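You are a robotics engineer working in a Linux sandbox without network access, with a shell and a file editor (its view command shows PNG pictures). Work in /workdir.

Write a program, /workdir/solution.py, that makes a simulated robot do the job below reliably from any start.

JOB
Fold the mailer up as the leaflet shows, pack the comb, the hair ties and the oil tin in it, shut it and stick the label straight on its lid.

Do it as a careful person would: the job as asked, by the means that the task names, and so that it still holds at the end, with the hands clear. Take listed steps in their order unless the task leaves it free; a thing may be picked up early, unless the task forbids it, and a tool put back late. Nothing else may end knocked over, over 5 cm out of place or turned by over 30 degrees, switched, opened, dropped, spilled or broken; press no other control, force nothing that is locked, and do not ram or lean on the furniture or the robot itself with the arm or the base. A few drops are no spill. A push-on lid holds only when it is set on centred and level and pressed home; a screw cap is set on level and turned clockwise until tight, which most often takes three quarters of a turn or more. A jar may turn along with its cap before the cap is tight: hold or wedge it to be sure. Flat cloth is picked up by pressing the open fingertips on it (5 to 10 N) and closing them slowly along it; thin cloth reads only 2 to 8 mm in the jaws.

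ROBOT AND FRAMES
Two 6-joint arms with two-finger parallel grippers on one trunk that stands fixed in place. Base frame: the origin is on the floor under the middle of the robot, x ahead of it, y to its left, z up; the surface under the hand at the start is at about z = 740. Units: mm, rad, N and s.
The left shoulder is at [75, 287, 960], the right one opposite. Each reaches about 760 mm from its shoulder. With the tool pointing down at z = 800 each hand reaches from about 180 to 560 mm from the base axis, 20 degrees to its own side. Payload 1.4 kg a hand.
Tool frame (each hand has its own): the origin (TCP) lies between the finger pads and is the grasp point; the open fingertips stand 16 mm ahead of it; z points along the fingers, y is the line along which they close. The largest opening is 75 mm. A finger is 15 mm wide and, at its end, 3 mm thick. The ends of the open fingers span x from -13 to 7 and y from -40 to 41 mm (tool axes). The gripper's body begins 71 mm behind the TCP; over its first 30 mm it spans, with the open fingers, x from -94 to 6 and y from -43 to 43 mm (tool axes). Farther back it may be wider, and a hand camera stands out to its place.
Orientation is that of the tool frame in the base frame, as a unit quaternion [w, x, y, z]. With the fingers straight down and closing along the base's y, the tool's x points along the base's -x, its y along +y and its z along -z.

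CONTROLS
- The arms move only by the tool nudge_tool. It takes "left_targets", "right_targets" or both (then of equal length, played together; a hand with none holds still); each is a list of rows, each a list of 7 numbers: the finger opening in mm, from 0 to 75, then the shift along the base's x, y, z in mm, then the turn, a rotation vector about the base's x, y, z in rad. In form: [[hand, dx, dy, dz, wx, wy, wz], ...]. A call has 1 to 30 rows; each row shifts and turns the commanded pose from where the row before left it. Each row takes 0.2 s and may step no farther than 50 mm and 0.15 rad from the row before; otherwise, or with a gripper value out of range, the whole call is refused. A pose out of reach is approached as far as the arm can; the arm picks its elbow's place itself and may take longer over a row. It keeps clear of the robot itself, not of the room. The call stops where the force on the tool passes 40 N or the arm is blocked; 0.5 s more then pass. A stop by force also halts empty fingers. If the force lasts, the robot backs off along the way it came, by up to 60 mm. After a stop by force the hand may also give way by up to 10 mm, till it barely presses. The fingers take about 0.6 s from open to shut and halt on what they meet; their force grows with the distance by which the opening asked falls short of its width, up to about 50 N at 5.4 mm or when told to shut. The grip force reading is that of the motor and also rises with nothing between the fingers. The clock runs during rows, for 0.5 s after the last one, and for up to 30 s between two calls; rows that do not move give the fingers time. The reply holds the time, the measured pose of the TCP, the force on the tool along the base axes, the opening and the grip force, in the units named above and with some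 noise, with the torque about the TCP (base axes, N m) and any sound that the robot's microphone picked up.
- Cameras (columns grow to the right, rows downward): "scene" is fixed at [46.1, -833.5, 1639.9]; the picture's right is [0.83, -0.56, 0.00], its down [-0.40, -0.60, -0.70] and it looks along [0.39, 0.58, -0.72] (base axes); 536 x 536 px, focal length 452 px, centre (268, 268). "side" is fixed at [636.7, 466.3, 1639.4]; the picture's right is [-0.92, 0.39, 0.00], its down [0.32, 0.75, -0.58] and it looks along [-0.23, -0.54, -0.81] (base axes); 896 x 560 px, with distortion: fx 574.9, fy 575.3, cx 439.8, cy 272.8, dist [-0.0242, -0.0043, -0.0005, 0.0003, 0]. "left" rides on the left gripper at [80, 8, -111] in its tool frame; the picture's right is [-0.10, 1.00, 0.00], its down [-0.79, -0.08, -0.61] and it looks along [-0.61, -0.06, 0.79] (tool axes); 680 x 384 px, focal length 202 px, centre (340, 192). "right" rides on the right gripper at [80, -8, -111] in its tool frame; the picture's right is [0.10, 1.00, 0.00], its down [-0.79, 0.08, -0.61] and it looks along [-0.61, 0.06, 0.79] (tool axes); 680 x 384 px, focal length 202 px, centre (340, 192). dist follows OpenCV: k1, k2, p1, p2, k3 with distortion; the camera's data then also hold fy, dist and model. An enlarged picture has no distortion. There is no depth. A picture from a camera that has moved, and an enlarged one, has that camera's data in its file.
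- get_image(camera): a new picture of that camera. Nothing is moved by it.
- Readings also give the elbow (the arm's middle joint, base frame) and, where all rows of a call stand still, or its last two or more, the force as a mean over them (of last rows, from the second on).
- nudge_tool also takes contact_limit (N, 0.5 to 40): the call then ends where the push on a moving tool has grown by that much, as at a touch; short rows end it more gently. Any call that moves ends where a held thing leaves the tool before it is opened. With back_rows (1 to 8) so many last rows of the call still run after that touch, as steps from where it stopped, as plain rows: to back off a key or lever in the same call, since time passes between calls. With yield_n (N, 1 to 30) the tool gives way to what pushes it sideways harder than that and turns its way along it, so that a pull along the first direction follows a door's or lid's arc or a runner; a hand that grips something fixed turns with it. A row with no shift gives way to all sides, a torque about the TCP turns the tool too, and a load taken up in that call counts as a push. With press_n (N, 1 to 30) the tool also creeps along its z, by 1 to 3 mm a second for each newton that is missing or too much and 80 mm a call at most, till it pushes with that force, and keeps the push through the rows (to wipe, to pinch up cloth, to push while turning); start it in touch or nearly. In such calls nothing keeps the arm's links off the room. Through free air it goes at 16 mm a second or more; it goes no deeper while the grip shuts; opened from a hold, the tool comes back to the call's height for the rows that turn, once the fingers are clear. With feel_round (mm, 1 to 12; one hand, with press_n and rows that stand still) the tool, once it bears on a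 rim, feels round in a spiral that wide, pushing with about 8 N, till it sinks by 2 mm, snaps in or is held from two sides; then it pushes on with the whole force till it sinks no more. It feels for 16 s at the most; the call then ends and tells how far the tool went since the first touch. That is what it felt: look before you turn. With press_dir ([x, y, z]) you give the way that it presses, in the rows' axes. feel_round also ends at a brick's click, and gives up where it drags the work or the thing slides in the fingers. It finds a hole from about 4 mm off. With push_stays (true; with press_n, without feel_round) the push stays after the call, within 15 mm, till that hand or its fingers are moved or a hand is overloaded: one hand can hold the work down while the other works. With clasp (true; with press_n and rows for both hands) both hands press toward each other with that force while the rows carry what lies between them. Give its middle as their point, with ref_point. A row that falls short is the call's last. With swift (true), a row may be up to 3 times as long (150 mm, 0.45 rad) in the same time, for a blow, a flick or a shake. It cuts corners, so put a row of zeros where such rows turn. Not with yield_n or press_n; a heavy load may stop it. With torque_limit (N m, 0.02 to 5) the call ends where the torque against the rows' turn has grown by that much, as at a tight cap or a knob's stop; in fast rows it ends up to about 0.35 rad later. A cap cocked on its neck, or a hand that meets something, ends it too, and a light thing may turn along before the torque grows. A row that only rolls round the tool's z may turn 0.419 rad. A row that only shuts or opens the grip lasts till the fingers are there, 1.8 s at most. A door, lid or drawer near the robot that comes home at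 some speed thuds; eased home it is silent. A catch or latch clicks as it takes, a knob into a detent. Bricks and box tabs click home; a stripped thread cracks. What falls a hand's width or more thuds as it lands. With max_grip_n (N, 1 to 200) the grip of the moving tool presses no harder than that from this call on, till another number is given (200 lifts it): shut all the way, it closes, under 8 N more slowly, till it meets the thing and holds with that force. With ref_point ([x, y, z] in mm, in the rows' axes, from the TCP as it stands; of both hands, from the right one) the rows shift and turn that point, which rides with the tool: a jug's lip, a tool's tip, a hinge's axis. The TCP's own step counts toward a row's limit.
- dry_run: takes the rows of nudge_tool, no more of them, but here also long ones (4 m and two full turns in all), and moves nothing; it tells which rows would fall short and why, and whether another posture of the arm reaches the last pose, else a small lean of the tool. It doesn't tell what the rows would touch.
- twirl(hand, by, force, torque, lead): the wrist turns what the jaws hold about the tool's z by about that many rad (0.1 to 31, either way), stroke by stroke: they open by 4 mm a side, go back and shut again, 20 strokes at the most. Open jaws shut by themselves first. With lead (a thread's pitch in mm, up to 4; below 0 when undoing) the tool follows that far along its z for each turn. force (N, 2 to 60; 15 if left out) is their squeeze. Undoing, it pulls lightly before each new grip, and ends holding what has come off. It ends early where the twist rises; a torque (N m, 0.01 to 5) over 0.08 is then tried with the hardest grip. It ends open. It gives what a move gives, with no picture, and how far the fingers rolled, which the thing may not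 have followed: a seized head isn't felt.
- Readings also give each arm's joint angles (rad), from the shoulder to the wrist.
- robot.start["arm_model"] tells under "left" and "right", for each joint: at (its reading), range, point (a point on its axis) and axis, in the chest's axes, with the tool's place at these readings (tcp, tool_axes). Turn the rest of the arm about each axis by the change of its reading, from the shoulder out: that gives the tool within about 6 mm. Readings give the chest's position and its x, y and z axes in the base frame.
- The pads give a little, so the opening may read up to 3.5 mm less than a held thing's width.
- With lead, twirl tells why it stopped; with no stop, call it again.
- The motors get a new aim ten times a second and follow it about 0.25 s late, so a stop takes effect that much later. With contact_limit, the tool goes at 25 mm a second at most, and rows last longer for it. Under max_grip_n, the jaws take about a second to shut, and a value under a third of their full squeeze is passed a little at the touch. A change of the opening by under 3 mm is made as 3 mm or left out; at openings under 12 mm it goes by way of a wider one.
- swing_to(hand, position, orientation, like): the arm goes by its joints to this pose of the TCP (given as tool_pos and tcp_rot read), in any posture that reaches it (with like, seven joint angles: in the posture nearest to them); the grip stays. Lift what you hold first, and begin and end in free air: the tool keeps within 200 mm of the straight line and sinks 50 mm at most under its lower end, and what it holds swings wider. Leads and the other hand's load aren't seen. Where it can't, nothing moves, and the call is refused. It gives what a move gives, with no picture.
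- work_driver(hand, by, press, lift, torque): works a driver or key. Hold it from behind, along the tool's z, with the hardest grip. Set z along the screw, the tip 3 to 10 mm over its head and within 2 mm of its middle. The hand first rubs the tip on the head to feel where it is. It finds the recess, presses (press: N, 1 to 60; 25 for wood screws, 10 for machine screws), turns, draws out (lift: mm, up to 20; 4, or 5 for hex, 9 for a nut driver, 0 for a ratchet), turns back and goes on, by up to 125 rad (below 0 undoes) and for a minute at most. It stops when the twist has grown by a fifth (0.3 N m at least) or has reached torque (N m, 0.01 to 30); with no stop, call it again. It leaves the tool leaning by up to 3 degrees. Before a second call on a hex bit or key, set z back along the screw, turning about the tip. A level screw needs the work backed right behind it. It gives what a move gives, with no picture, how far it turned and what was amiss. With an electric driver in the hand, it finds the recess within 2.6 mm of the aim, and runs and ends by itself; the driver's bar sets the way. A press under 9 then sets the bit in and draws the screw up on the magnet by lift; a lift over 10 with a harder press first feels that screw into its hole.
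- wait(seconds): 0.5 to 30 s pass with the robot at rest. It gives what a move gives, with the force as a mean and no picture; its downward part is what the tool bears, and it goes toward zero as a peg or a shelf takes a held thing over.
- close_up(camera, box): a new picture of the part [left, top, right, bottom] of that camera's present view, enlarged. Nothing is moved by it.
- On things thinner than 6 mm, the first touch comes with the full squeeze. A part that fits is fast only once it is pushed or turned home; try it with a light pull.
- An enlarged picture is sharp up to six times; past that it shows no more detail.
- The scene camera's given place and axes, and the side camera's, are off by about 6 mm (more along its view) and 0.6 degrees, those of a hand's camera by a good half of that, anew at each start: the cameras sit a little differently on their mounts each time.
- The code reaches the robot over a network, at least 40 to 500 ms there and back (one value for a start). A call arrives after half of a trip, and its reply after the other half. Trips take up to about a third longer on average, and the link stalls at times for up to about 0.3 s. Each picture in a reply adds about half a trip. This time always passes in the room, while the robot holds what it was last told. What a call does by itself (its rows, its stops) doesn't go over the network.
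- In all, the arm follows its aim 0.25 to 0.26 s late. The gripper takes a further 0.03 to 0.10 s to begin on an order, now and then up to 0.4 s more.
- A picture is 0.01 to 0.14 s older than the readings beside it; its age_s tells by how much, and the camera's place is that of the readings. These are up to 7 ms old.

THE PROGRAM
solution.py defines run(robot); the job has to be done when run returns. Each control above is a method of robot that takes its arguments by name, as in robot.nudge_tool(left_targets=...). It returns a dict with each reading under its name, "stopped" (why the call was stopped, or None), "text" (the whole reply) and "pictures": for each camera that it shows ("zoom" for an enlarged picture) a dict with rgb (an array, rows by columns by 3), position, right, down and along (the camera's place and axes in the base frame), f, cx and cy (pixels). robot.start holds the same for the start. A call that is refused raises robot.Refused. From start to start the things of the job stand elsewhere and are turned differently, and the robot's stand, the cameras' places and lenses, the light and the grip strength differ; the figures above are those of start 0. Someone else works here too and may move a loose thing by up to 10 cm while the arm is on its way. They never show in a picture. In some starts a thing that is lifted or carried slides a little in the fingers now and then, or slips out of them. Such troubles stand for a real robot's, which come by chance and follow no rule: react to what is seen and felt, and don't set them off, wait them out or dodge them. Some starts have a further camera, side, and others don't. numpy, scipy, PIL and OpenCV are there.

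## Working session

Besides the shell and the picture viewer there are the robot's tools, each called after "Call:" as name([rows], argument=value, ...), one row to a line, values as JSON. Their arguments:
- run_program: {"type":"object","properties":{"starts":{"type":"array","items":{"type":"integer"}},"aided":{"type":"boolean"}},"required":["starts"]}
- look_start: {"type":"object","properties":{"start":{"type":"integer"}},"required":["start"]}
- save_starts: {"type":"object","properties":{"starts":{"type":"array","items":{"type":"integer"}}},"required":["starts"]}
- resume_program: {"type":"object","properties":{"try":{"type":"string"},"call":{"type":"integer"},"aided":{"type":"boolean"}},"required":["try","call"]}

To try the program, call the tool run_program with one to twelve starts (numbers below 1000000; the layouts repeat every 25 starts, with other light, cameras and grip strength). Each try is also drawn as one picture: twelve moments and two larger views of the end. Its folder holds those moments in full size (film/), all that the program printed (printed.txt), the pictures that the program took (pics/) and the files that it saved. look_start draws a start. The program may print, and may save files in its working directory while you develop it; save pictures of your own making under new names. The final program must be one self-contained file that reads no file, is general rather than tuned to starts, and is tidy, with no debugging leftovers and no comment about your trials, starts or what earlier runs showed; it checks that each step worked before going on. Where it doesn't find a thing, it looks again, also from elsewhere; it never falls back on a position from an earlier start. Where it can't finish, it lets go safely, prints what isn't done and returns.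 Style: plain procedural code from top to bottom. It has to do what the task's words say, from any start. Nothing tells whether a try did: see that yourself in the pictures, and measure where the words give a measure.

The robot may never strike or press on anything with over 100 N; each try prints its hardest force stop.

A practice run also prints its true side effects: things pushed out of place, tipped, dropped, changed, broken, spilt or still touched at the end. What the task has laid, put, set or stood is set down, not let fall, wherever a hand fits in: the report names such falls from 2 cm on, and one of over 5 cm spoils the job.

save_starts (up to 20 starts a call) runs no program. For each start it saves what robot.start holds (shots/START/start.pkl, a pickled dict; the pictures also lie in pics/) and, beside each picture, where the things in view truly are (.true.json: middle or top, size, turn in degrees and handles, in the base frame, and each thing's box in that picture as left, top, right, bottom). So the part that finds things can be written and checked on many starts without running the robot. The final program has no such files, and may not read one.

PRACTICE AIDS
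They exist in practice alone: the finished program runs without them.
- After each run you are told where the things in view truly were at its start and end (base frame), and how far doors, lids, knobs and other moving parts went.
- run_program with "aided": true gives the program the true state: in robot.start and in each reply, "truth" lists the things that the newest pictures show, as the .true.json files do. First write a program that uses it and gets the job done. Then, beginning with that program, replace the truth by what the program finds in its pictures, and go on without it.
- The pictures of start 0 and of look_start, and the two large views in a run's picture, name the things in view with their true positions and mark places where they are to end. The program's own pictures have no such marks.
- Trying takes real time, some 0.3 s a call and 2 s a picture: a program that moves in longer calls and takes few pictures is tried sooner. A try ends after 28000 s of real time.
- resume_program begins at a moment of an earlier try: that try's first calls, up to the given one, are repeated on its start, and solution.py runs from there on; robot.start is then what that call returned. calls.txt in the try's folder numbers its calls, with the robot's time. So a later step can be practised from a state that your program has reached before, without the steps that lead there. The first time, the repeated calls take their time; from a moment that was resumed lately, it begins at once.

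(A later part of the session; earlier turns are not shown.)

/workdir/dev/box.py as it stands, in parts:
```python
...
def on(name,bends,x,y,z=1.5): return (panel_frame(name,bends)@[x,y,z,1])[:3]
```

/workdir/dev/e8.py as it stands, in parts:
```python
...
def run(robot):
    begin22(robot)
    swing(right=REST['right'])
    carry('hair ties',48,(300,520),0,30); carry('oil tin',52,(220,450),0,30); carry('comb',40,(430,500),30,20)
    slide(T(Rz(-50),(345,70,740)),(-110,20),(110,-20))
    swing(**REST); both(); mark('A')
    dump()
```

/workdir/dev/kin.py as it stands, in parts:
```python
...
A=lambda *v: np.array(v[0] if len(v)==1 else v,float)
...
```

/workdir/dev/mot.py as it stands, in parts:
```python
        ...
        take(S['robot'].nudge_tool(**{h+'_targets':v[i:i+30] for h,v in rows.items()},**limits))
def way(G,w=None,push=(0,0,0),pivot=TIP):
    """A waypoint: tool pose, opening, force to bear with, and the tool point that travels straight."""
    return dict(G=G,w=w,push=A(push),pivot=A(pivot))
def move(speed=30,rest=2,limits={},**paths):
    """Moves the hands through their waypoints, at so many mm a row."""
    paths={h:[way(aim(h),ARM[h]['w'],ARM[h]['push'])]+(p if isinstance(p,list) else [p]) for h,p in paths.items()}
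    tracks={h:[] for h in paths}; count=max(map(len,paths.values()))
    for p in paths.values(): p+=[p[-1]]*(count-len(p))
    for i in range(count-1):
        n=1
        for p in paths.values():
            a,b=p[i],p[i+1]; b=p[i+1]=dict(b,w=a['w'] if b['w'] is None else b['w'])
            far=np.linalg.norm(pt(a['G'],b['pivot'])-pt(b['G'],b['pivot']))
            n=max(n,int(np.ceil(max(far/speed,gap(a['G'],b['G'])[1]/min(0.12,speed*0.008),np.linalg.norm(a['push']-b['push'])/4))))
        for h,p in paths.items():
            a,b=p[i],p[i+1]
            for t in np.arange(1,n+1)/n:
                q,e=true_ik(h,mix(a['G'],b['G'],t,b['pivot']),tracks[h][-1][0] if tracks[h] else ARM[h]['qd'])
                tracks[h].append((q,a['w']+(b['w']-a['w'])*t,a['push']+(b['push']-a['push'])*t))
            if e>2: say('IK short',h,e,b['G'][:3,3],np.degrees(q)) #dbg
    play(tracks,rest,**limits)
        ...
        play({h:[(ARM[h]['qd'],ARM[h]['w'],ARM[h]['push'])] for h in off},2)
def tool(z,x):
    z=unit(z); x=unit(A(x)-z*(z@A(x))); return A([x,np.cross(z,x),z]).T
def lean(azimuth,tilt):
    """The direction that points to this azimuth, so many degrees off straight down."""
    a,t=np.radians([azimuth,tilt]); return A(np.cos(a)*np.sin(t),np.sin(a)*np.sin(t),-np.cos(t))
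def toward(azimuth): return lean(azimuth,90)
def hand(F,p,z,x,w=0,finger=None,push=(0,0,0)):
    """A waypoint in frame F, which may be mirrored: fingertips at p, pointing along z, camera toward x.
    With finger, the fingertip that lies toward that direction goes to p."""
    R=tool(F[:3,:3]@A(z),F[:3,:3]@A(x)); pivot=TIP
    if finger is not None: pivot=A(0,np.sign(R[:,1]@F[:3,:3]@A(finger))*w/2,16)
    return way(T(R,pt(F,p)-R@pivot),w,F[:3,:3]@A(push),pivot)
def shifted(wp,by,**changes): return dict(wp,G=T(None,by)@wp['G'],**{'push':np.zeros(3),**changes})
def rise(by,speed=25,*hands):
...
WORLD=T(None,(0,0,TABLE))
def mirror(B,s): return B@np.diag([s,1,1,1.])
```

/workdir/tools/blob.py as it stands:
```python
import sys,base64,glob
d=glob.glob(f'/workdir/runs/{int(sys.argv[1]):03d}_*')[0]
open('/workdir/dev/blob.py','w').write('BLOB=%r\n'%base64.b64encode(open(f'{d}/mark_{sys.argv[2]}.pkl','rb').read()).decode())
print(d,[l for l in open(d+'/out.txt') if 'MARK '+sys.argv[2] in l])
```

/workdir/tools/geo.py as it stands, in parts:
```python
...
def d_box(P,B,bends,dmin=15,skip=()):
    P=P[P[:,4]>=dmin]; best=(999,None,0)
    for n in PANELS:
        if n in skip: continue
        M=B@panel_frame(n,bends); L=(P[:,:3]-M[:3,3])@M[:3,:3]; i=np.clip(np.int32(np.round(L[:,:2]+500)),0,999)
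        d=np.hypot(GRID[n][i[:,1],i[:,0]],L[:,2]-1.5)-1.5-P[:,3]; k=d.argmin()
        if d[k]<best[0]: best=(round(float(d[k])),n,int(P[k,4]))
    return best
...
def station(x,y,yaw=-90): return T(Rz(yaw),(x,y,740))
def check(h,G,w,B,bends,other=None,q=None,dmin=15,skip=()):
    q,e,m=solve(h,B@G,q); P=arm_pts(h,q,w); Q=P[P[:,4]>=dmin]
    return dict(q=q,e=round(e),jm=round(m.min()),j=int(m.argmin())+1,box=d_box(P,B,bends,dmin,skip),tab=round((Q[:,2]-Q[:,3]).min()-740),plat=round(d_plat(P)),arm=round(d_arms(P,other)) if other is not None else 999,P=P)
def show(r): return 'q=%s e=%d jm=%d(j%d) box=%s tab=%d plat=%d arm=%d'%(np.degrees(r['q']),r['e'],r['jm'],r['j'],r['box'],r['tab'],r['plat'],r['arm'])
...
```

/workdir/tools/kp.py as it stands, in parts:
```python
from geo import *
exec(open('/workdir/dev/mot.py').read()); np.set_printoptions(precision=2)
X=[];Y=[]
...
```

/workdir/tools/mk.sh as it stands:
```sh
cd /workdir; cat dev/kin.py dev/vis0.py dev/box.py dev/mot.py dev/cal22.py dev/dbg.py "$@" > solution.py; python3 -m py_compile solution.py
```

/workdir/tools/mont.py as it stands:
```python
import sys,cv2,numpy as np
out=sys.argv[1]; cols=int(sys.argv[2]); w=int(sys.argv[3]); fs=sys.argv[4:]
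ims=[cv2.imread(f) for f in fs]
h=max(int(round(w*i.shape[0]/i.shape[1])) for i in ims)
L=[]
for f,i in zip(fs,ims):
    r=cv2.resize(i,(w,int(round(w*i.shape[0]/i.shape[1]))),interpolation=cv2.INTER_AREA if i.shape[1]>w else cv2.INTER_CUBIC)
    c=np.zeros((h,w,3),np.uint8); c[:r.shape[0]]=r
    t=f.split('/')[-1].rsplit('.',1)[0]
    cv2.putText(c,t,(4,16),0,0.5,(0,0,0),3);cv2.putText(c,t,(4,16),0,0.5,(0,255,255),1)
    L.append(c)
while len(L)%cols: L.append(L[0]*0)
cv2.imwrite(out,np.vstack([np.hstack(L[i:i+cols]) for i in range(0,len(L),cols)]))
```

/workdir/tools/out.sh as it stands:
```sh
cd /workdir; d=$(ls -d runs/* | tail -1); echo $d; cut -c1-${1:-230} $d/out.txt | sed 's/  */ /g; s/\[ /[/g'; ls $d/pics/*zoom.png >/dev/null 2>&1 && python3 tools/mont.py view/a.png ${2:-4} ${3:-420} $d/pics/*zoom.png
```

Call:
run_program(starts=[22], aided=true)

```text
start 22: the program ran to its end; ended at 79 s after 32 calls; force stops 0; side effects: none; picture: runs/021_start22/film.png
truly, at the start (base frame, mm): mailer middle [313.0, -4.0, 741.0], turned -68.0 degrees; comb middle [619.0, 320.0, 748.0], turned 14.0 degrees; mailer inside top [317.0, -2.0, 743.0], turned -68.0 degrees; hair ties middle [435.0, 397.0, 748.0], turned 43.0 degrees; oil tin middle [360.0, 240.0, 749.0], turned -49.0 degrees; label middle [412.0, -304.0, 815.0], turned -96.0 degrees; mailer front wall middle [228.0, -37.0, 741.0], turned to 0.0 degrees (shut 90.0, open 0.0); mailer left inner wall middle [239.0, 184.0, 741.0], turned to 0.0 degrees (shut 90.0, open 0.0); mailer left back ear middle [352.0, 142.0, 741.0], turned to 0.0 degrees (shut 90.0, open 0.0); mailer left wall top middle [252.0, 152.0, 741.0], turned to 0.0 degrees (shut 90.0, open 0.0); mailer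 right front ear middle [274.0, -149.0, 741.0], turned to -0.0 degrees (shut 90.0, open 0.0); mailer left outer wall middle [265.0, 118.0, 741.0], turned to -0.0 degrees (shut 90.0, open 0.0); mailer left front ear middle [185.0, 76.0, 741.0], turned to -0.0 degrees (shut 90.0, open 0.0); mailer right outer wall middle [362.0, -125.0, 741.0], turned to -0.0 degrees (shut 90.0, open 0.0); mailer left lid wing middle [442.0, 167.0, 741.0], turned to 0.0 degrees (shut 90.0, open 0.0); mailer back wall middle [399.0, 30.0, 741.0], turned to -0.0 degrees (shut 90.0, open 0.0)
truly, at the end (base frame, mm): mailer middle [332.0, 38.0, 742.0], turned -62.0 degrees; comb middle [432.0, 489.0, 748.0], turned 19.0 degrees; mailer inside top [336.0, 40.0, 743.0], turned -62.0 degrees; hair ties middle [304.0, 512.0, 748.0], turned 28.0 degrees; oil tin middle [224.0, 446.0, 749.0], turned -8.0 degrees; label middle [412.0, -304.0, 815.0], turned -96.0 degrees; mailer left inner wall middle [238.0, 217.0, 742.0], turned to 0.0 degrees (shut 90.0, open 0.0); mailer left wall top middle [255.0, 186.0, 742.0], turned to 0.2 degrees (shut 90.0, open 0.0); mailer left back ear middle [356.0, 188.0, 742.0], turned to 0.0 degrees (shut 90.0, open 0.0); label feeder middle [454.0, -308.0, 777.0], turned -96.0 degrees; mailer left outer wall middle [271.0, 154.0, 742.0], turned to -0.0 degrees (shut 90.0, open 0.0); mailer left lid wing middle [442.0, 221.0, 742.0], turned to 0.0 degrees (shut 90.0, open 0.0); mailer right front ear middle [309.0, -111.0, 742.0], turned to 0.1 degrees (shut 90.0, open 0.0); mailer right inner wall middle [426.0, -140.0, 742.0], turned to 0.0 degrees (shut 90.0, open 0.0); mailer right wall top middle [410.0, -109.0, 742.0], turned to 0.4 degrees (shut 90.0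, open 0.0); mailer left front ear middle [196.0, 104.0, 742.0], turned to 0.0 degrees (shut 90.0, open 0.0)
truly, parts that move: mailer front wall turns from 90 (shut) to 0 (open) degrees: 0 at the start, 0 to 0 on the way, 0 at the end; mailer left inner wall turns from 90 (shut) to 0 (open) degrees: 0 at the start, 0 to 0 on the way, 0 at the end; mailer left back ear turns from 90 (shut) to 0 (open) degrees: 0 at the start, 0 to 0 on the way, 0 at the end; mailer left wall top turns from 90 (shut) to 0 (open) degrees: 0 at the start, 0 to 0.2 on the way, 0.2 at the end; mailer right front ear turns from 90 (shut) to 0 (open) degrees: -0 at the start, -0 to 0.1 on the way, 0.1 at the end; mailer left outer wall turns from 90 (shut) to 0 (open) degrees: -0 at the start, -0 to -0 on the way, -0 at the end; mailer left front ear turns from 90 (shut) to 0 (open) degrees: -0 at the start, -0 to -0 on the way, 0 at the end; mailer right outer wall turns from 90 (shut) to 0 (open) degrees: -0 at the start, -0 to -0 on the way, 0 at the end
```

```bash
sh /workdir/tools/out.sh 230 2 536
```

```text
runs/021_start22
4/12 got l tip [-328.5 263.6 0.3] err [-2.4 0.4 -2.7] F [-0.6 -1.5 2.2] w 47.2 B [0. 0. 0.] 741.0 
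12/32 got l tip [-207.4 132. 1. ] err [1.3 -2.8 -2.1] F [-0.3 0.7 3.3] w 51.5 B [0. 0. 0.] 741.0 
20/53 got l tip [-182.6 405.2 3.8] err [3.2 0.3 0.8] F [-0.2 -2.2 4.6] w 39.2 B [0. 0. 0.] 741.0 
28/73 slid l tip [-92.9 15.4 3.9] err [17.1 -4.5 1.9] F [4.8 -1.6 4.4] w 0.0 B [20. -33. -14.] 741.0 
28/73 slid r tip [119. -80.2 1.9] err [9. -60.2 -0.1] F [1.6 -8.9 12.5] w 0.0 B [20. -33. -14.] 741.0 
29/75 [338.2 45.6 740. ] -62.0
32/78 MARK A
```

View /workdir/view/a.png

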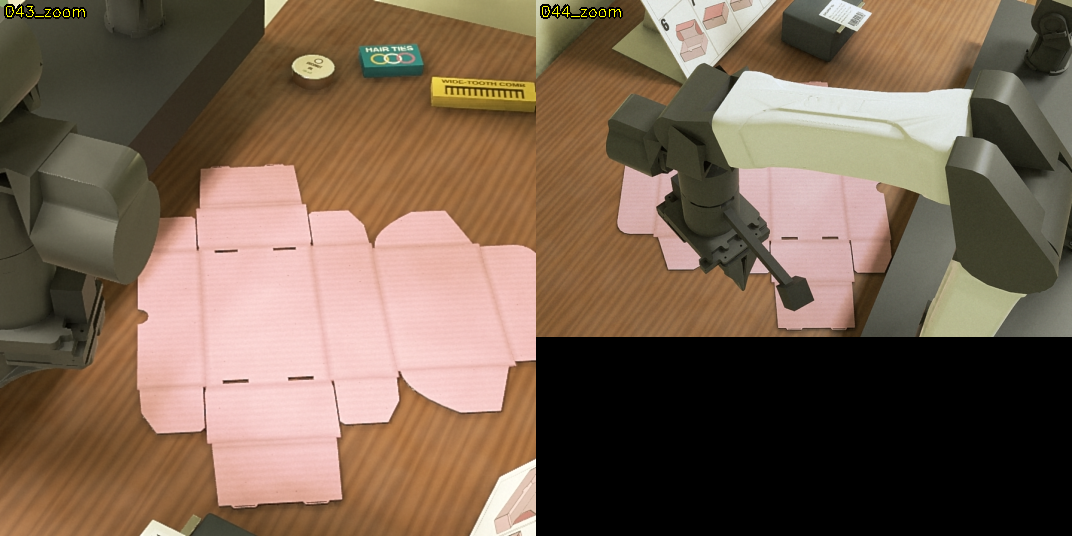

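```bash
cd /workdir
cat >> tools/geo.py <<'E'
TIP=A(0,0,16)
def pt(M,p): return np.asarray(p,float)@M[:3,:3].T+M[:3,3]
_m=open('/workdir/dev/mot.py').read(); exec(_m[_m.index('def way('):_m.index('def move(')]); exec(_m[_m.index('def tool('):_m.index('def shifted(')]); exec(_m[_m.index('def mirror('):])
def chk(h,wp,B,bends,other=None,q=None,**k): return check(h,np.linalg.inv(B)@wp['G'],wp['w'],B,bends,other,q,**k)
E
cat > tools/t1.py <<'E'
from geo import *
for B in (station(345,60,-55),station(345,60,-75)):
    print('station',B[:3,3])
    for l in (-3,25,35): print('H wing',l,show(chk('left',hand(B,(-87,193,3),lean(180,l),toward(-90),56,finger=(1,0,0)),B,{})))
    an=chk('right',hand(B,(70,-35,3),lean(160,40),toward(-70),0),B,{}); print('anchor',show(an))
    for th in (90,110,120,130): print('  lid',th,d_box(an['P'],B,{'back':th},30,skip=('base',('outer',1))))
    an2=chk('right',hand(B,(185,0,3),lean(180,25),toward(0),60),B,{}); print('anchor2',show(an2),[d_box(an2['P'],B,{'back':th},30,skip=(('inner',1),)) for th in(120,140,165)])
    for p,az,t in (((-150,190,2),0,55),((-115,180,25),-10,60),((-80,160,50),-30,65),((-60,120,70),-45,65)):
        print(p,show(chk('left',hand(B,p,lean(az,t),toward(az-90)),B,{},an['P'])))
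    for th,az,t in ((60,-55,65),(75,-55,60),(90,-50,55),(110,-45,45),(130,-45,35),(150,-45,25),(165,-45,20)):
        b={'back':th}; p=on('back',b,-40,111,-2)
        print(th,show(chk('left',hand(B,p,lean(az,t),toward(az-90)),B,b,an['P'] if th<120 else an2['P'])))
E
cd tools; python3 t1.py
```

```text
station [345.  60. 740.]
H wing -3 q=[ 0. 44. 97. 38. 88. 35.] e=0 jm=50(j4) box=(15, ('wing', -1), 18) tab=18 plat=187 arm=999
H wing 25 q=[  9.  62.  63.  73. 108.  47.] e=0 jm=15(j4) box=(14, 'lid', 18) tab=17 plat=226 arm=999
H wing 35 q=[ 12.  74.  42.  88. 113.  52.] e=13 jm=0(j4) box=(7, 'lid', 18) tab=10 plat=221 arm=999
anchor q=[ 29.  46. 101.  22.  51. -15.] e=0 jm=49(j5) box=(9, 'base', 18) tab=12 plat=150 arm=999
  lid 90 (9, ('back ear', 1), 68)
  lid 110 (-1, 'lid', 64)
  lid 120 (-20, ('wing', 1), 129)
  lid 130 (-26, ('wing', 1), 111)
anchor2 q=[  23.   54.   78.   54.   66. -103.] e=0 jm=15(j6) box=(14, ('inner', 1), 18) tab=17 plat=225 arm=999 [(-1, ('wing', 1), 68), (3, ('wing', 1), 64), (30, ('wing', 1), 33)]
(-150, 190, 2) q=[-25.  45. 123.  -3.  36.  18.] e=0 jm=34(j5) box=(22, ('wing', -1), 18) tab=4 plat=107 arm=288
(-115, 180, 25) q=[-19.  47. 115.   9.  30.  11.] e=0 jm=28(j5) box=(26, ('wing', -1), 18) tab=20 plat=126 arm=249
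(-80, 160, 50) q=[-12.  56.  89.  49.  26. -16.] e=0 jm=24(j5) box=(35, ('wing', -1), 68) tab=38 plat=162 arm=206
(-60, 120, 70) q=[ -4.  60.  78.  70.  29. -31.] e=0 jm=18(j4) box=(55, ('wing', -1), 68) tab=58 plat=174 arm=161
60 q=[  2.  67.  70.  76.  30. -37.] e=0 jm=12(j4) box=(2, 'lid', 18) tab=33 plat=183 arm=137
75 q=[  4.  59.  80.  66.  34. -30.] e=0 jm=22(j4) box=(5, 'lid', 18) tab=46 plat=172 arm=129
90 q=[  6.  49.  95.  49.  36. -16.] e=0 jm=34(j5) box=(7, 'lid', 18) tab=56 plat=148 arm=122
110 q=[ 10.  39. 108.  34.  45.  -0.] e=0 jm=43(j5) box=(9, 'lid', 18) tab=60 plat=123 arm=107
130 q=[ 15.  34. 112.  30.  55.   7.] e=0 jm=53(j5) box=(13, 'back', 18) tab=55 plat=110 arm=117
150 q=[ 21.  33. 113.  28.  66.  13.] e=0 jm=60(j4) box=(16, 'back', 18) tab=44 plat=97 arm=98
165 q=[ 25.  34. 114.  27.  71.  15.] e=0 jm=61(j4) box=(17, 'back', 18) tab=33 plat=88 arm=91
station [345.  60. 740.]
H wing -3 q=[ 7. 60. 65. 53. 87. 22.] e=0 jm=35(j4) box=(15, ('wing', -1), 18) tab=18 plat=244 arm=999
H wing 25 q=[ 16.  88.  12.  88. 111.  33.] e=9 jm=0(j4) box=(6, 'lid', 18) tab=9 plat=184 arm=999
H wing 35 q=[ 19.  93.   3.  88. 119.  39.] e=48 jm=0(j4) box=(-1, 'lid', 18) tab=-1 plat=168 arm=999
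anchor q=[ 31.  36. 124.  -6.  59.  11.] e=0 jm=51(j3) box=(8, 'base', 18) tab=11 plat=78 arm=999
  lid 90 (9, ('back ear', 1), 68)
  lid 110 (-1, 'lid', 64)
  lid 120 (-20, ('wing', 1), 129)
  lid 130 (-26, ('wing', 1), 111)
anchor2 q=[ 23.  37. 109.  30.  65. -81.] e=0 jm=37(j6) box=(14, ('inner', 1), 18) tab=17 plat=178 arm=999 [(-1, ('wing', 1), 68), (3, ('wing', 1), 64), (30, ('wing', 1), 33)]
(-150, 190, 2) q=[-14.  62.  82.  35.  35.   1.] e=0 jm=33(j5) box=(22, ('wing', -1), 18) tab=4 plat=205 arm=288
(-115, 180, 25) q=[-10.  67.  69.  52.  30.  -9.] e=0 jm=28(j5) box=(26, ('wing', -1), 18) tab=20 plat=221 arm=249
(-80, 160, 50) q=[ -3.  98.   2.  88.  30. -37.] e=55 jm=0(j3) box=(13, ('wing', -1), 18) tab=11 plat=167 arm=251
(-60, 120, 70) q=[  3.  91.  12.  88.  36. -48.] e=84 jm=0(j4) box=(22, 'lid', 18) tab=25 plat=185 arm=211
60 q=[  9.  96.   6.  88.  39. -54.] e=125 jm=0(j4) box=(17, 'flap', 300) tab=-1 plat=171 arm=176
75 q=[ 10.  91.  14.  88.  41. -48.] e=86 jm=0(j4) box=(27, 'flap', 300) tab=10 plat=182 arm=163
90 q=[ 11.  69.  55.  85.  42. -38.] e=0 jm=3(j4) box=(7, 'lid', 18) tab=56 plat=217 arm=122
110 q=[ 13.  54.  80.  63.  47. -23.] e=0 jm=25(j4) box=(9, 'lid', 18) tab=60 plat=183 arm=107
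130 q=[ 18.  46.  90.  52.  56. -15.] e=0 jm=36(j4) box=(13, 'back', 18) tab=55 plat=161 arm=117
150 q=[23. 42. 97. 44. 65. -8.] e=0 jm=44(j4) box=(16, 'back', 18) tab=44 plat=140 arm=98
165 q=[ 25.  41. 100.  40.  70.  -5.] e=0 jm=48(j4) box=(17, 'back', 18) tab=33 plat=127 arm=91
```

```bash
cd /workdir; ls; ls dev tools runs | head -100
```

```text
__pycache__
dev
pics
runs
shots
solution.py
start0
tools
view
dev:
box.py
cal22.py
dbg.py
e1.py
e2.py
e3.py
e4.py
e5.py
e6.py
e7.py
e8.py
kin.py
mot.py
mot_old.py
vis0.py

runs:
003_start11
004_start11
005_start22
006_start22
007_start22
008_start22
009_start22
010_start22
011_start22
011_start6
012_start22
013_start22
014_start22
015_start22
016_start22
017_start22
018_start22
019_start22
020_start22
021_start22

tools:
blob.py
common.py
geo.py
kp.py
lay.py
mk.sh
mont.py
out.sh
reach.py
t1.py
top.py
```

```bash
cd /workdir; cat dev/kin.py dev/vis0.py dev/box.py dev/mot.py
```

```text
import numpy as np, cv2, pickle, time
from scipy.spatial.transform import Rotation as Rot
A=lambda *v: np.array(v[0] if len(v)==1 else v,float)
def rot(v): return cv2.Rodrigues(np.asarray(v,float).reshape(3,1))[0]
def rvec(R): return Rot.from_matrix(R).as_rotvec()
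def qmat(q): return Rot.from_quat([q[1],q[2],q[3],q[0]]).as_matrix()
def unit(v): v=np.asarray(v,float); return v/np.linalg.norm(v)
def T(R=None,p=(0,0,0)):
    M=np.eye(4)
    if R is not None: M[:3,:3]=R
    M[:3,3]=p; return M
def Rz(deg): return rot([0,0,np.radians(deg)])
def Ry(deg): return rot([0,np.radians(deg),0])
def Rx(deg): return rot([np.radians(deg),0,0])
DOWN=np.diag([-1.,1,-1])
J=[0,1,3,4,5,6]
def make_arm(start,h):
    m=start['arm_model'][h]; C=A(start['chest position'])
    U,_,V=np.linalg.svd(A(m['tool_axes']).T)
    return dict(at=A(m['at'])[J],lo=A(m['range'])[J,0],hi=A(m['range'])[J,1],pt=A(m['point'])[J]+C,ax=A([unit(m['axis'][j]) for j in J]),tool=T(U@V,A(m['tcp'])+C))
def fk(arm,q,full=False):
    M=np.eye(4); P=[];X=[]
    for i in range(6):
        P.append(M[:3,:3]@arm['pt'][i]+M[:3,3]); X.append(M[:3,:3]@arm['ax'][i])
        R=rot(arm['ax'][i]*(q[i]-arm['at'][i])); M=M@T(R,arm['pt'][i]-R@arm['pt'][i])
    M=M@arm['tool']
    return (M,A(P),A(X)) if full else M
def jac(arm,q):
    M,P,X=fk(arm,q,True)
    return M,np.vstack([np.cross(X,M[:3,3]-P).T,X.T])
def ik(arm,G,q,offset=0,margin=0.03,n=40):
    q=A(q).copy(); W=A(1,1,1,200,200,200)
    for _ in range(n):
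        M,Jm=jac(arm,q); e=np.r_[G[:3,3]-M[:3,3],rvec(G[:3,:3]@M[:3,:3].T)]*W
        if np.linalg.norm(e)<0.2: break
        Jw=Jm*W[:,None]; d=np.linalg.solve(Jw.T@Jw+25*np.eye(6),Jw.T@e)
        q=np.clip(q+d*min(1,0.4/np.abs(d).max()),arm['lo']+offset+margin,arm['hi']+offset-margin)
    return q,np.linalg.norm(e)
def pose(r,h): return T(qmat(r[h+'_tcp_rot']),r[h+'_tool_pos'])
HALF=[(0,297),(63,297),(76,292),(82,283),(83.2,275),(83.2,239),(88,239),(88,231),(144,212),(144,174),(134,157),(119,139),(105,130),(88,126),(88,124),(96,124),(96,122),(127,120),(150.5,106),(150.5,67),(146,62),(146,60.5),(165,60.5),(165,58),(234.5,53),(234.5,-53),(165,-58),(165,-60.5),(146,-60.5),(146,-62),(150.5,-67),(150.5,-106),(127,-120),(96,-122),(96,-124),(10,-124),(7,-117),(0,-114)]
OUT=A(HALF+[(-x,y) for x,y in HALF[-2:0:-1]])
def cam_T(p): return T(A([p['right'],p['down'],p['along']]).T,p['position'])
def proj(p,C,P):
    d=(P-C[:3,3])@C[:3,:3]; z=np.maximum(d[...,2],1e-3)
    return np.stack([p['cx']+p['f']*d[...,0]/z,p['cy']+p['f']*d[...,1]/z],-1),d[...,2]
def samp(img,uv):
    return cv2.remap(img,(uv[...,0]-0.5).astype('f4'),(uv[...,1]-0.5).astype('f4'),cv2.INTER_LINEAR,borderMode=cv2.BORDER_REPLICATE)
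def outline_pts(step=4):
    P=[];N=[]
    for a,b in zip(OUT,np.roll(OUT,-1,0)):
        L=np.linalg.norm(b-a)
        if L<9: continue
        t=(b-a)/L
        for s in np.arange(2.5,L-2,step): P.append(a+t*s); N.append([-t[1],t[0]])
    return np.c_[P,np.full(len(P),3.)],np.c_[N,np.zeros(len(N))]
def fit_cam(p,C,ranges=(25,12,6,3,3)):
    """camera pose in the mailer frame"""
    rgb=p['rgb'].astype('f4'); H,W=rgb.shape[:2]
    P,N=outline_pts()
    for rg in ranges:
        uv,z=proj(p,C,P); uv2,_=proj(p,C,P+N*0.5)
        tv,_=proj(p,C,P+np.cross([0,0,1],N)*0.5); t=tv-uv; t/=np.linalg.norm(t,axis=1)[:,None]+1e-9
        n=np.c_[t[:,1],-t[:,0]]; n*=np.sign(((uv2-uv)*n).sum(1))[:,None]
        s=np.arange(-rg-3,rg+3.1,0.5)
        prof=samp(rgb,uv[:,None]+n[:,None]*s[None,:,None])
        B=prof[...,2]; g=B[:,:-4]-B[:,4:]; sc=s[2:-2]
        ins=np.roll(prof,3,1)[:,2:-2]; outs=np.roll(prof,-5,1)[:,2:-2]
        good=(ins[...,0]>ins[...,1]*1.08)&(ins[...,2]>0.55*ins[...,0])&(outs[...,2]<0.6*outs[...,0])
        g=np.where(good,g,0); k=g.argmax(1); i=np.arange(len(k))
        ok=(z>20)&(uv[:,0]>3)&(uv[:,0]<W-3)&(uv[:,1]>3)&(uv[:,1]<H-3)&(g[i,k]>15)&(k>2)&(k<len(sc)-3)
        G=B[:,:-4]-B[:,4:]; kk=np.clip(k,2,len(sc)-3); w=np.maximum(np.stack([G[i,kk+j] for j in(-2,-1,0,1,2)],1)-0.5*G[i,kk][:,None],0)
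        off=sc[kk]+(w*A(-1,-.5,0,.5,1)).sum(1)/(w.sum(1)+1e-6)
        tgt=uv+n*off[:,None]
        from scipy.optimize import least_squares
        def res(x):
            return ((proj(p,C@T(rot(x[3:]/200),x[:3]),P[ok])[0]-tgt[ok])*n[ok]).sum(1)
        r=least_squares(res,np.zeros(6),loss='cauchy',f_scale=max(0.5,rg/6)); C=C@T(rot(r.x[3:]/200),r.x[:3])
    return C,ok.sum(),np.median(np.abs(r.fun)),P[ok],r.fun
EAR=A([(95,62),(146,62),(150.5,67),(150.5,106),(127,120),(95,122)])
def quad(x0,x1,y0,y1): return A([(x0,y0),(x1,y0),(x1,y1),(x0,y1)])
PANELS={'base':(None,(0,0),(1,0),quad(-98.3,98.3,-59,59)),
 'front':('base',(0,-59),(0,-1),quad(-95,95,-124,-59)),
 'back':('base',(0,59),(0,1),quad(-95,95,59,124)),
 'lid':('back',(0,124),(0,1),quad(-87.2,87.2,124,238.6)),
 'flap':('lid',(0,238.6),(0,1),A([(83.2,238.6),(83.2,275),(76,292),(63,297),(-63,297),(-76,292),(-83.2,275),(-83.2,238.6)]))}
for s in (1,-1):
    PANELS['front ear',s]=('front',(95*s,0),(s,0),EAR*(s,-1))
    PANELS['back ear',s]=('back',(95*s,0),(s,0),EAR*(s,1))
    PANELS['outer',s]=('base',(98.3*s,0),(s,0),quad(98.3*s,163.3*s,-60.5,60.5))
    PANELS['top',s]=(('outer',s),(163.3*s,0),(s,0),quad(163.3*s,170.2*s,-58,58))
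    PANELS['inner',s]=(('top',s),(170.2*s,0),(s,0),A([(170.2,-58),(234.5,-53),(234.5,53),(170.2,58)])*(s,1))
    PANELS['wing',s]=('lid',(87.2*s,0),(s,0),A([(87.2,126),(105,130),(119,139),(134,157),(144,174),(144,212),(87.2,231)])*(s,1))
def panel_frame(name,bends):
    parent,at,out,_=PANELS[name]
    if parent is None: return np.eye(4)
    R=rot(A(out[1],-out[0],0)*np.radians(bends.get(name,0))); o=A(*at,1.5)
    return panel_frame(parent,bends)@T(R,o-R@o)
def on(name,bends,x,y,z=1.5): return (panel_frame(name,bends)@[x,y,z,1])[:3]
HANDS=('left','right')
SIDE={'left':-1,'right':1}
OTHER={'left':'right','right':'left'}
TABLE=740.
TIP=A(0,0,16)
BIAS=np.radians([0.1,-0.1,-0.25,0.05,0.08,0.08])
PLAY=np.radians([0.14,0.07,0.05,0.05,0.12,0.05])
STIFF=A(80,80,80,10,10,10)*1000
ARM={}; S={}
def band(a,q):
    """Joint friction, as the angle by which each joint trails its command."""
    M,P,X=fk(a,q,True)
    mass=[(1,(P[1]+P[2])/2,1.5),(2,(P[2]+P[3])/2,1.0),(3,(P[3]+P[4])/2,0.45),(4,P[5],0.4),(5,(M@[-35,0,-100,1])[:3],0.7)]
    load=A([abs(sum(m*(X[j,1]*(p-P[j])[0]-X[j,0]*(p-P[j])[1]) for k,p,m in mass if k>=j)) for j in range(6)])*0.00981
    return np.radians(A(0.3,0.3,0.35,0.72,0.55,0.55)+A(0,0.11,0.11,0.22,0.1,0)*load)
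def setup(robot):
    S.update(robot=robot,r=robot.start,sounds=[])
    for h in HANDS:
        a=ARM[h]=make_arm(robot.start,h); G=pose(robot.start,h)
        a.update(cmd=G,q=a['at'].copy(),qd=a['at'].copy(),lead=np.zeros(6),extra=np.zeros(6),w=75.,sent=75.,push=np.zeros(3),cal=np.zeros(18))
        a['cam']=np.linalg.inv(G)@cam_T(robot.start['pictures'][h])
def true_fk(h,q,cal=None):
    a=ARM[h]; c=a['cal'] if cal is None else cal; R=rot(np.radians(c[9:12])); o=a['pt'][0]
    return T(R,o-R@o+c[6:9])@fk(a,q+np.radians(c[:6]))
def true_ik(h,G,q):
    a=ARM[h]; c=a['cal']; R=rot(np.radians(c[9:12])); o=a['pt'][0]; dq=np.radians(c[:6])
    q,e=ik(a,np.linalg.inv(T(R,o-R@o+c[6:9]))@G,q+dq,dq)
    return q-dq,e
def mount(h,cal=None):
    c=ARM[h]['cal'] if cal is None else cal
    return ARM[h]['cam']@T(rot(np.radians(c[15:18])),c[12:15])
def here(h): return true_fk(h,ARM[h]['q'])
def aim(h): return true_fk(h,ARM[h]['qd'])
def pt(M,p): return np.asarray(p,float)@M[:3,:3].T+M[:3,3]
def mix(Ma,Mb,t,pivot=TIP):
    R=rot(rvec(Mb[:3,:3]@Ma[:3,:3].T)*t)@Ma[:3,:3]
    return T(R,pt(Ma,pivot)*(1-t)+pt(Mb,pivot)*t-R@pivot)
def gap(Ma,Mb): return np.linalg.norm(Ma[:3,3]-Mb[:3,3]),np.linalg.norm(rvec(Mb[:3,:3]@Ma[:3,:3].T))
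def take(r):
    S['r']=r
    for h in HANDS: ARM[h]['q']=A(r[h+'_joint angles'])[J]
    note(r) #dbg
def play(tracks,rest=2,**limits):
    """Sends joint tracks (hand -> list of joints, opening, push) as rows, allowing for friction and load."""
    rows={h:[] for h in tracks}
    for i in range(max(map(len,tracks.values()))+rest):
        steps={}
        for h,track in tracks.items():
            a=ARM[h]; q,a['w'],a['push']=track[min(i,len(track)-1)]
            a['extra']*=np.exp(-np.abs(q-a['qd'])/0.03)
            b=band(a,q); a['lead']=np.clip(a['lead']+8*(q-a['qd'])/b,-1,1); a['qd']=q
            M,P,X=fk(a,q,True); give=np.cross(X,pt(M,TIP)-P)@a['push']/STIFF
            G=fk(a,q+a['lead']*b+BIAS+a['extra']+give); c=a['cmd']; a['cmd']=G
            steps[h]=np.r_[G[:3,3]-c[:3,3],rvec(G[:3,:3]@c[:3,:3].T)]
            if abs(a['w']-a['sent'])>=3 or i>=len(track)-1: a['sent']=a['w']
        k=int(max(max(np.linalg.norm(s[:3])/49,np.linalg.norm(s[3:])/0.147) for s in steps.values()))+1
        for h,s in steps.items(): rows[h]+=[[float(ARM[h]['sent']),*map(float,s/k)]]*k
    for i in range(0,len(rows[h]),30):
        take(S['robot'].nudge_tool(**{h+'_targets':v[i:i+30] for h,v in rows.items()},**limits))
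def way(G,w=None,push=(0,0,0),pivot=TIP):
    """A waypoint: tool pose, opening, force to bear with, and the tool point that travels straight."""
    return dict(G=G,w=w,push=A(push),pivot=A(pivot))
def move(speed=30,rest=2,limits={},**paths):
    """Moves the hands through their waypoints, at so many mm a row."""
    paths={h:[way(aim(h),ARM[h]['w'],ARM[h]['push'])]+(p if isinstance(p,list) else [p]) for h,p in paths.items()}
    tracks={h:[] for h in paths}; count=max(map(len,paths.values()))
    for p in paths.values(): p+=[p[-1]]*(count-len(p))
    for i in range(count-1):
        n=1
        for p in paths.values():
            a,b=p[i],p[i+1]; b=p[i+1]=dict(b,w=a['w'] if b['w'] is None else b['w'])
            far=np.linalg.norm(pt(a['G'],b['pivot'])-pt(b['G'],b['pivot']))
            n=max(n,int(np.ceil(max(far/speed,gap(a['G'],b['G'])[1]/min(0.12,speed*0.008),np.linalg.norm(a['push']-b['push'])/4))))
        for h,p in paths.items():
            a,b=p[i],p[i+1]
            for t in np.arange(1,n+1)/n:
                q,e=true_ik(h,mix(a['G'],b['G'],t,b['pivot']),tracks[h][-1][0] if tracks[h] else ARM[h]['qd'])
                tracks[h].append((q,a['w']+(b['w']-a['w'])*t,a['push']+(b['push']-a['push'])*t))
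            if e>2: say('IK short',h,e,b['G'][:3,3],np.degrees(q)) #dbg
    play(tracks,rest,**limits)
def solve(h,G):
    """Joint angles for a pose, elbow up, and what is left of the miss."""
    best=None
    for seed in [ARM[h]['qd']]+[A(0.7,0.7,1.3,0.8,1.57,roll) for roll in (0.7,-1.5,1.9)]:
        q,e=true_ik(h,G,seed)
        if best is None or e<best[1]: best=q,e
        if e<1: break
    return best
def swing(rest=1,**goals):
    """Goes joint by joint to a waypoint in free air."""
    ends={h:solve(h,g['G']) for h,g in goals.items()}; n=1
    for h,(q,e) in ends.items():
        if e>2: say('IK short',h,e,goals[h]['G'][:3,3],np.degrees(q)) #dbg
        n=max(n,int(np.ceil(max((np.abs(q-ARM[h]['qd'])/A(.08,.08,.1,.13,.13,.14)).max(),gap(aim(h),goals[h]['G'])[0]/40))))
    play({h:[(ARM[h]['qd']+(q-ARM[h]['qd'])*t,ARM[h]['w'] if goals[h]['w'] is None else goals[h]['w'],np.zeros(3)) for t in np.arange(1,n+1)/n] for h,(q,e) in ends.items()},rest)
def grip(h,w,force=200,rest=4):
    a=ARM[h]; play({h:[(a['qd'],w,a['push'])]},rest,max_grip_n=force)
    return S['r'][h+'_width']
def trim(*hands,tol=1.2,tries=3):
    """Works off what friction has left between the hands and their aims."""
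    for _ in range(tries):
        off=[h for h in hands if gap(here(h),aim(h))[0]>tol]
        if not off: return
        for h in off:
            a=ARM[h]; e=a['qd']-a['q']; big=np.abs(e)>np.radians([0.08,0.1,0.1,0.2,0.25,0.4])
            a['extra']=np.where(big,np.where(e*a['lead']>0,a['extra']+0.8*e,0),a['extra']); a['lead']=np.where(big,np.sign(e),a['lead'])
        play({h:[(ARM[h]['qd'],ARM[h]['w'],ARM[h]['push'])] for h in off},2)
def tool(z,x):
    z=unit(z); x=unit(A(x)-z*(z@A(x))); return A([x,np.cross(z,x),z]).T
def lean(azimuth,tilt):
    """The direction that points to this azimuth, so many degrees off straight down."""
    a,t=np.radians([azimuth,tilt]); return A(np.cos(a)*np.sin(t),np.sin(a)*np.sin(t),-np.cos(t))
def toward(azimuth): return lean(azimuth,90)
def hand(F,p,z,x,w=0,finger=None,push=(0,0,0)):
    """A waypoint in frame F, which may be mirrored: fingertips at p, pointing along z, camera toward x.
    With finger, the fingertip that lies toward that direction goes to p."""
    R=tool(F[:3,:3]@A(z),F[:3,:3]@A(x)); pivot=TIP
    if finger is not None: pivot=A(0,np.sign(R[:,1]@F[:3,:3]@A(finger))*w/2,16)
    return way(T(R,pt(F,p)-R@pivot),w,F[:3,:3]@A(push),pivot)
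def shifted(wp,by,**changes): return dict(wp,G=T(None,by)@wp['G'],**{'push':np.zeros(3),**changes})
def rise(by,speed=25,*hands):
    move(speed,0,**{h:way(T(None,(0,0,by))@aim(h)) for h in hands})
WORLD=T(None,(0,0,TABLE))
def mirror(B,s): return B@np.diag([s,1,1,1.])
```

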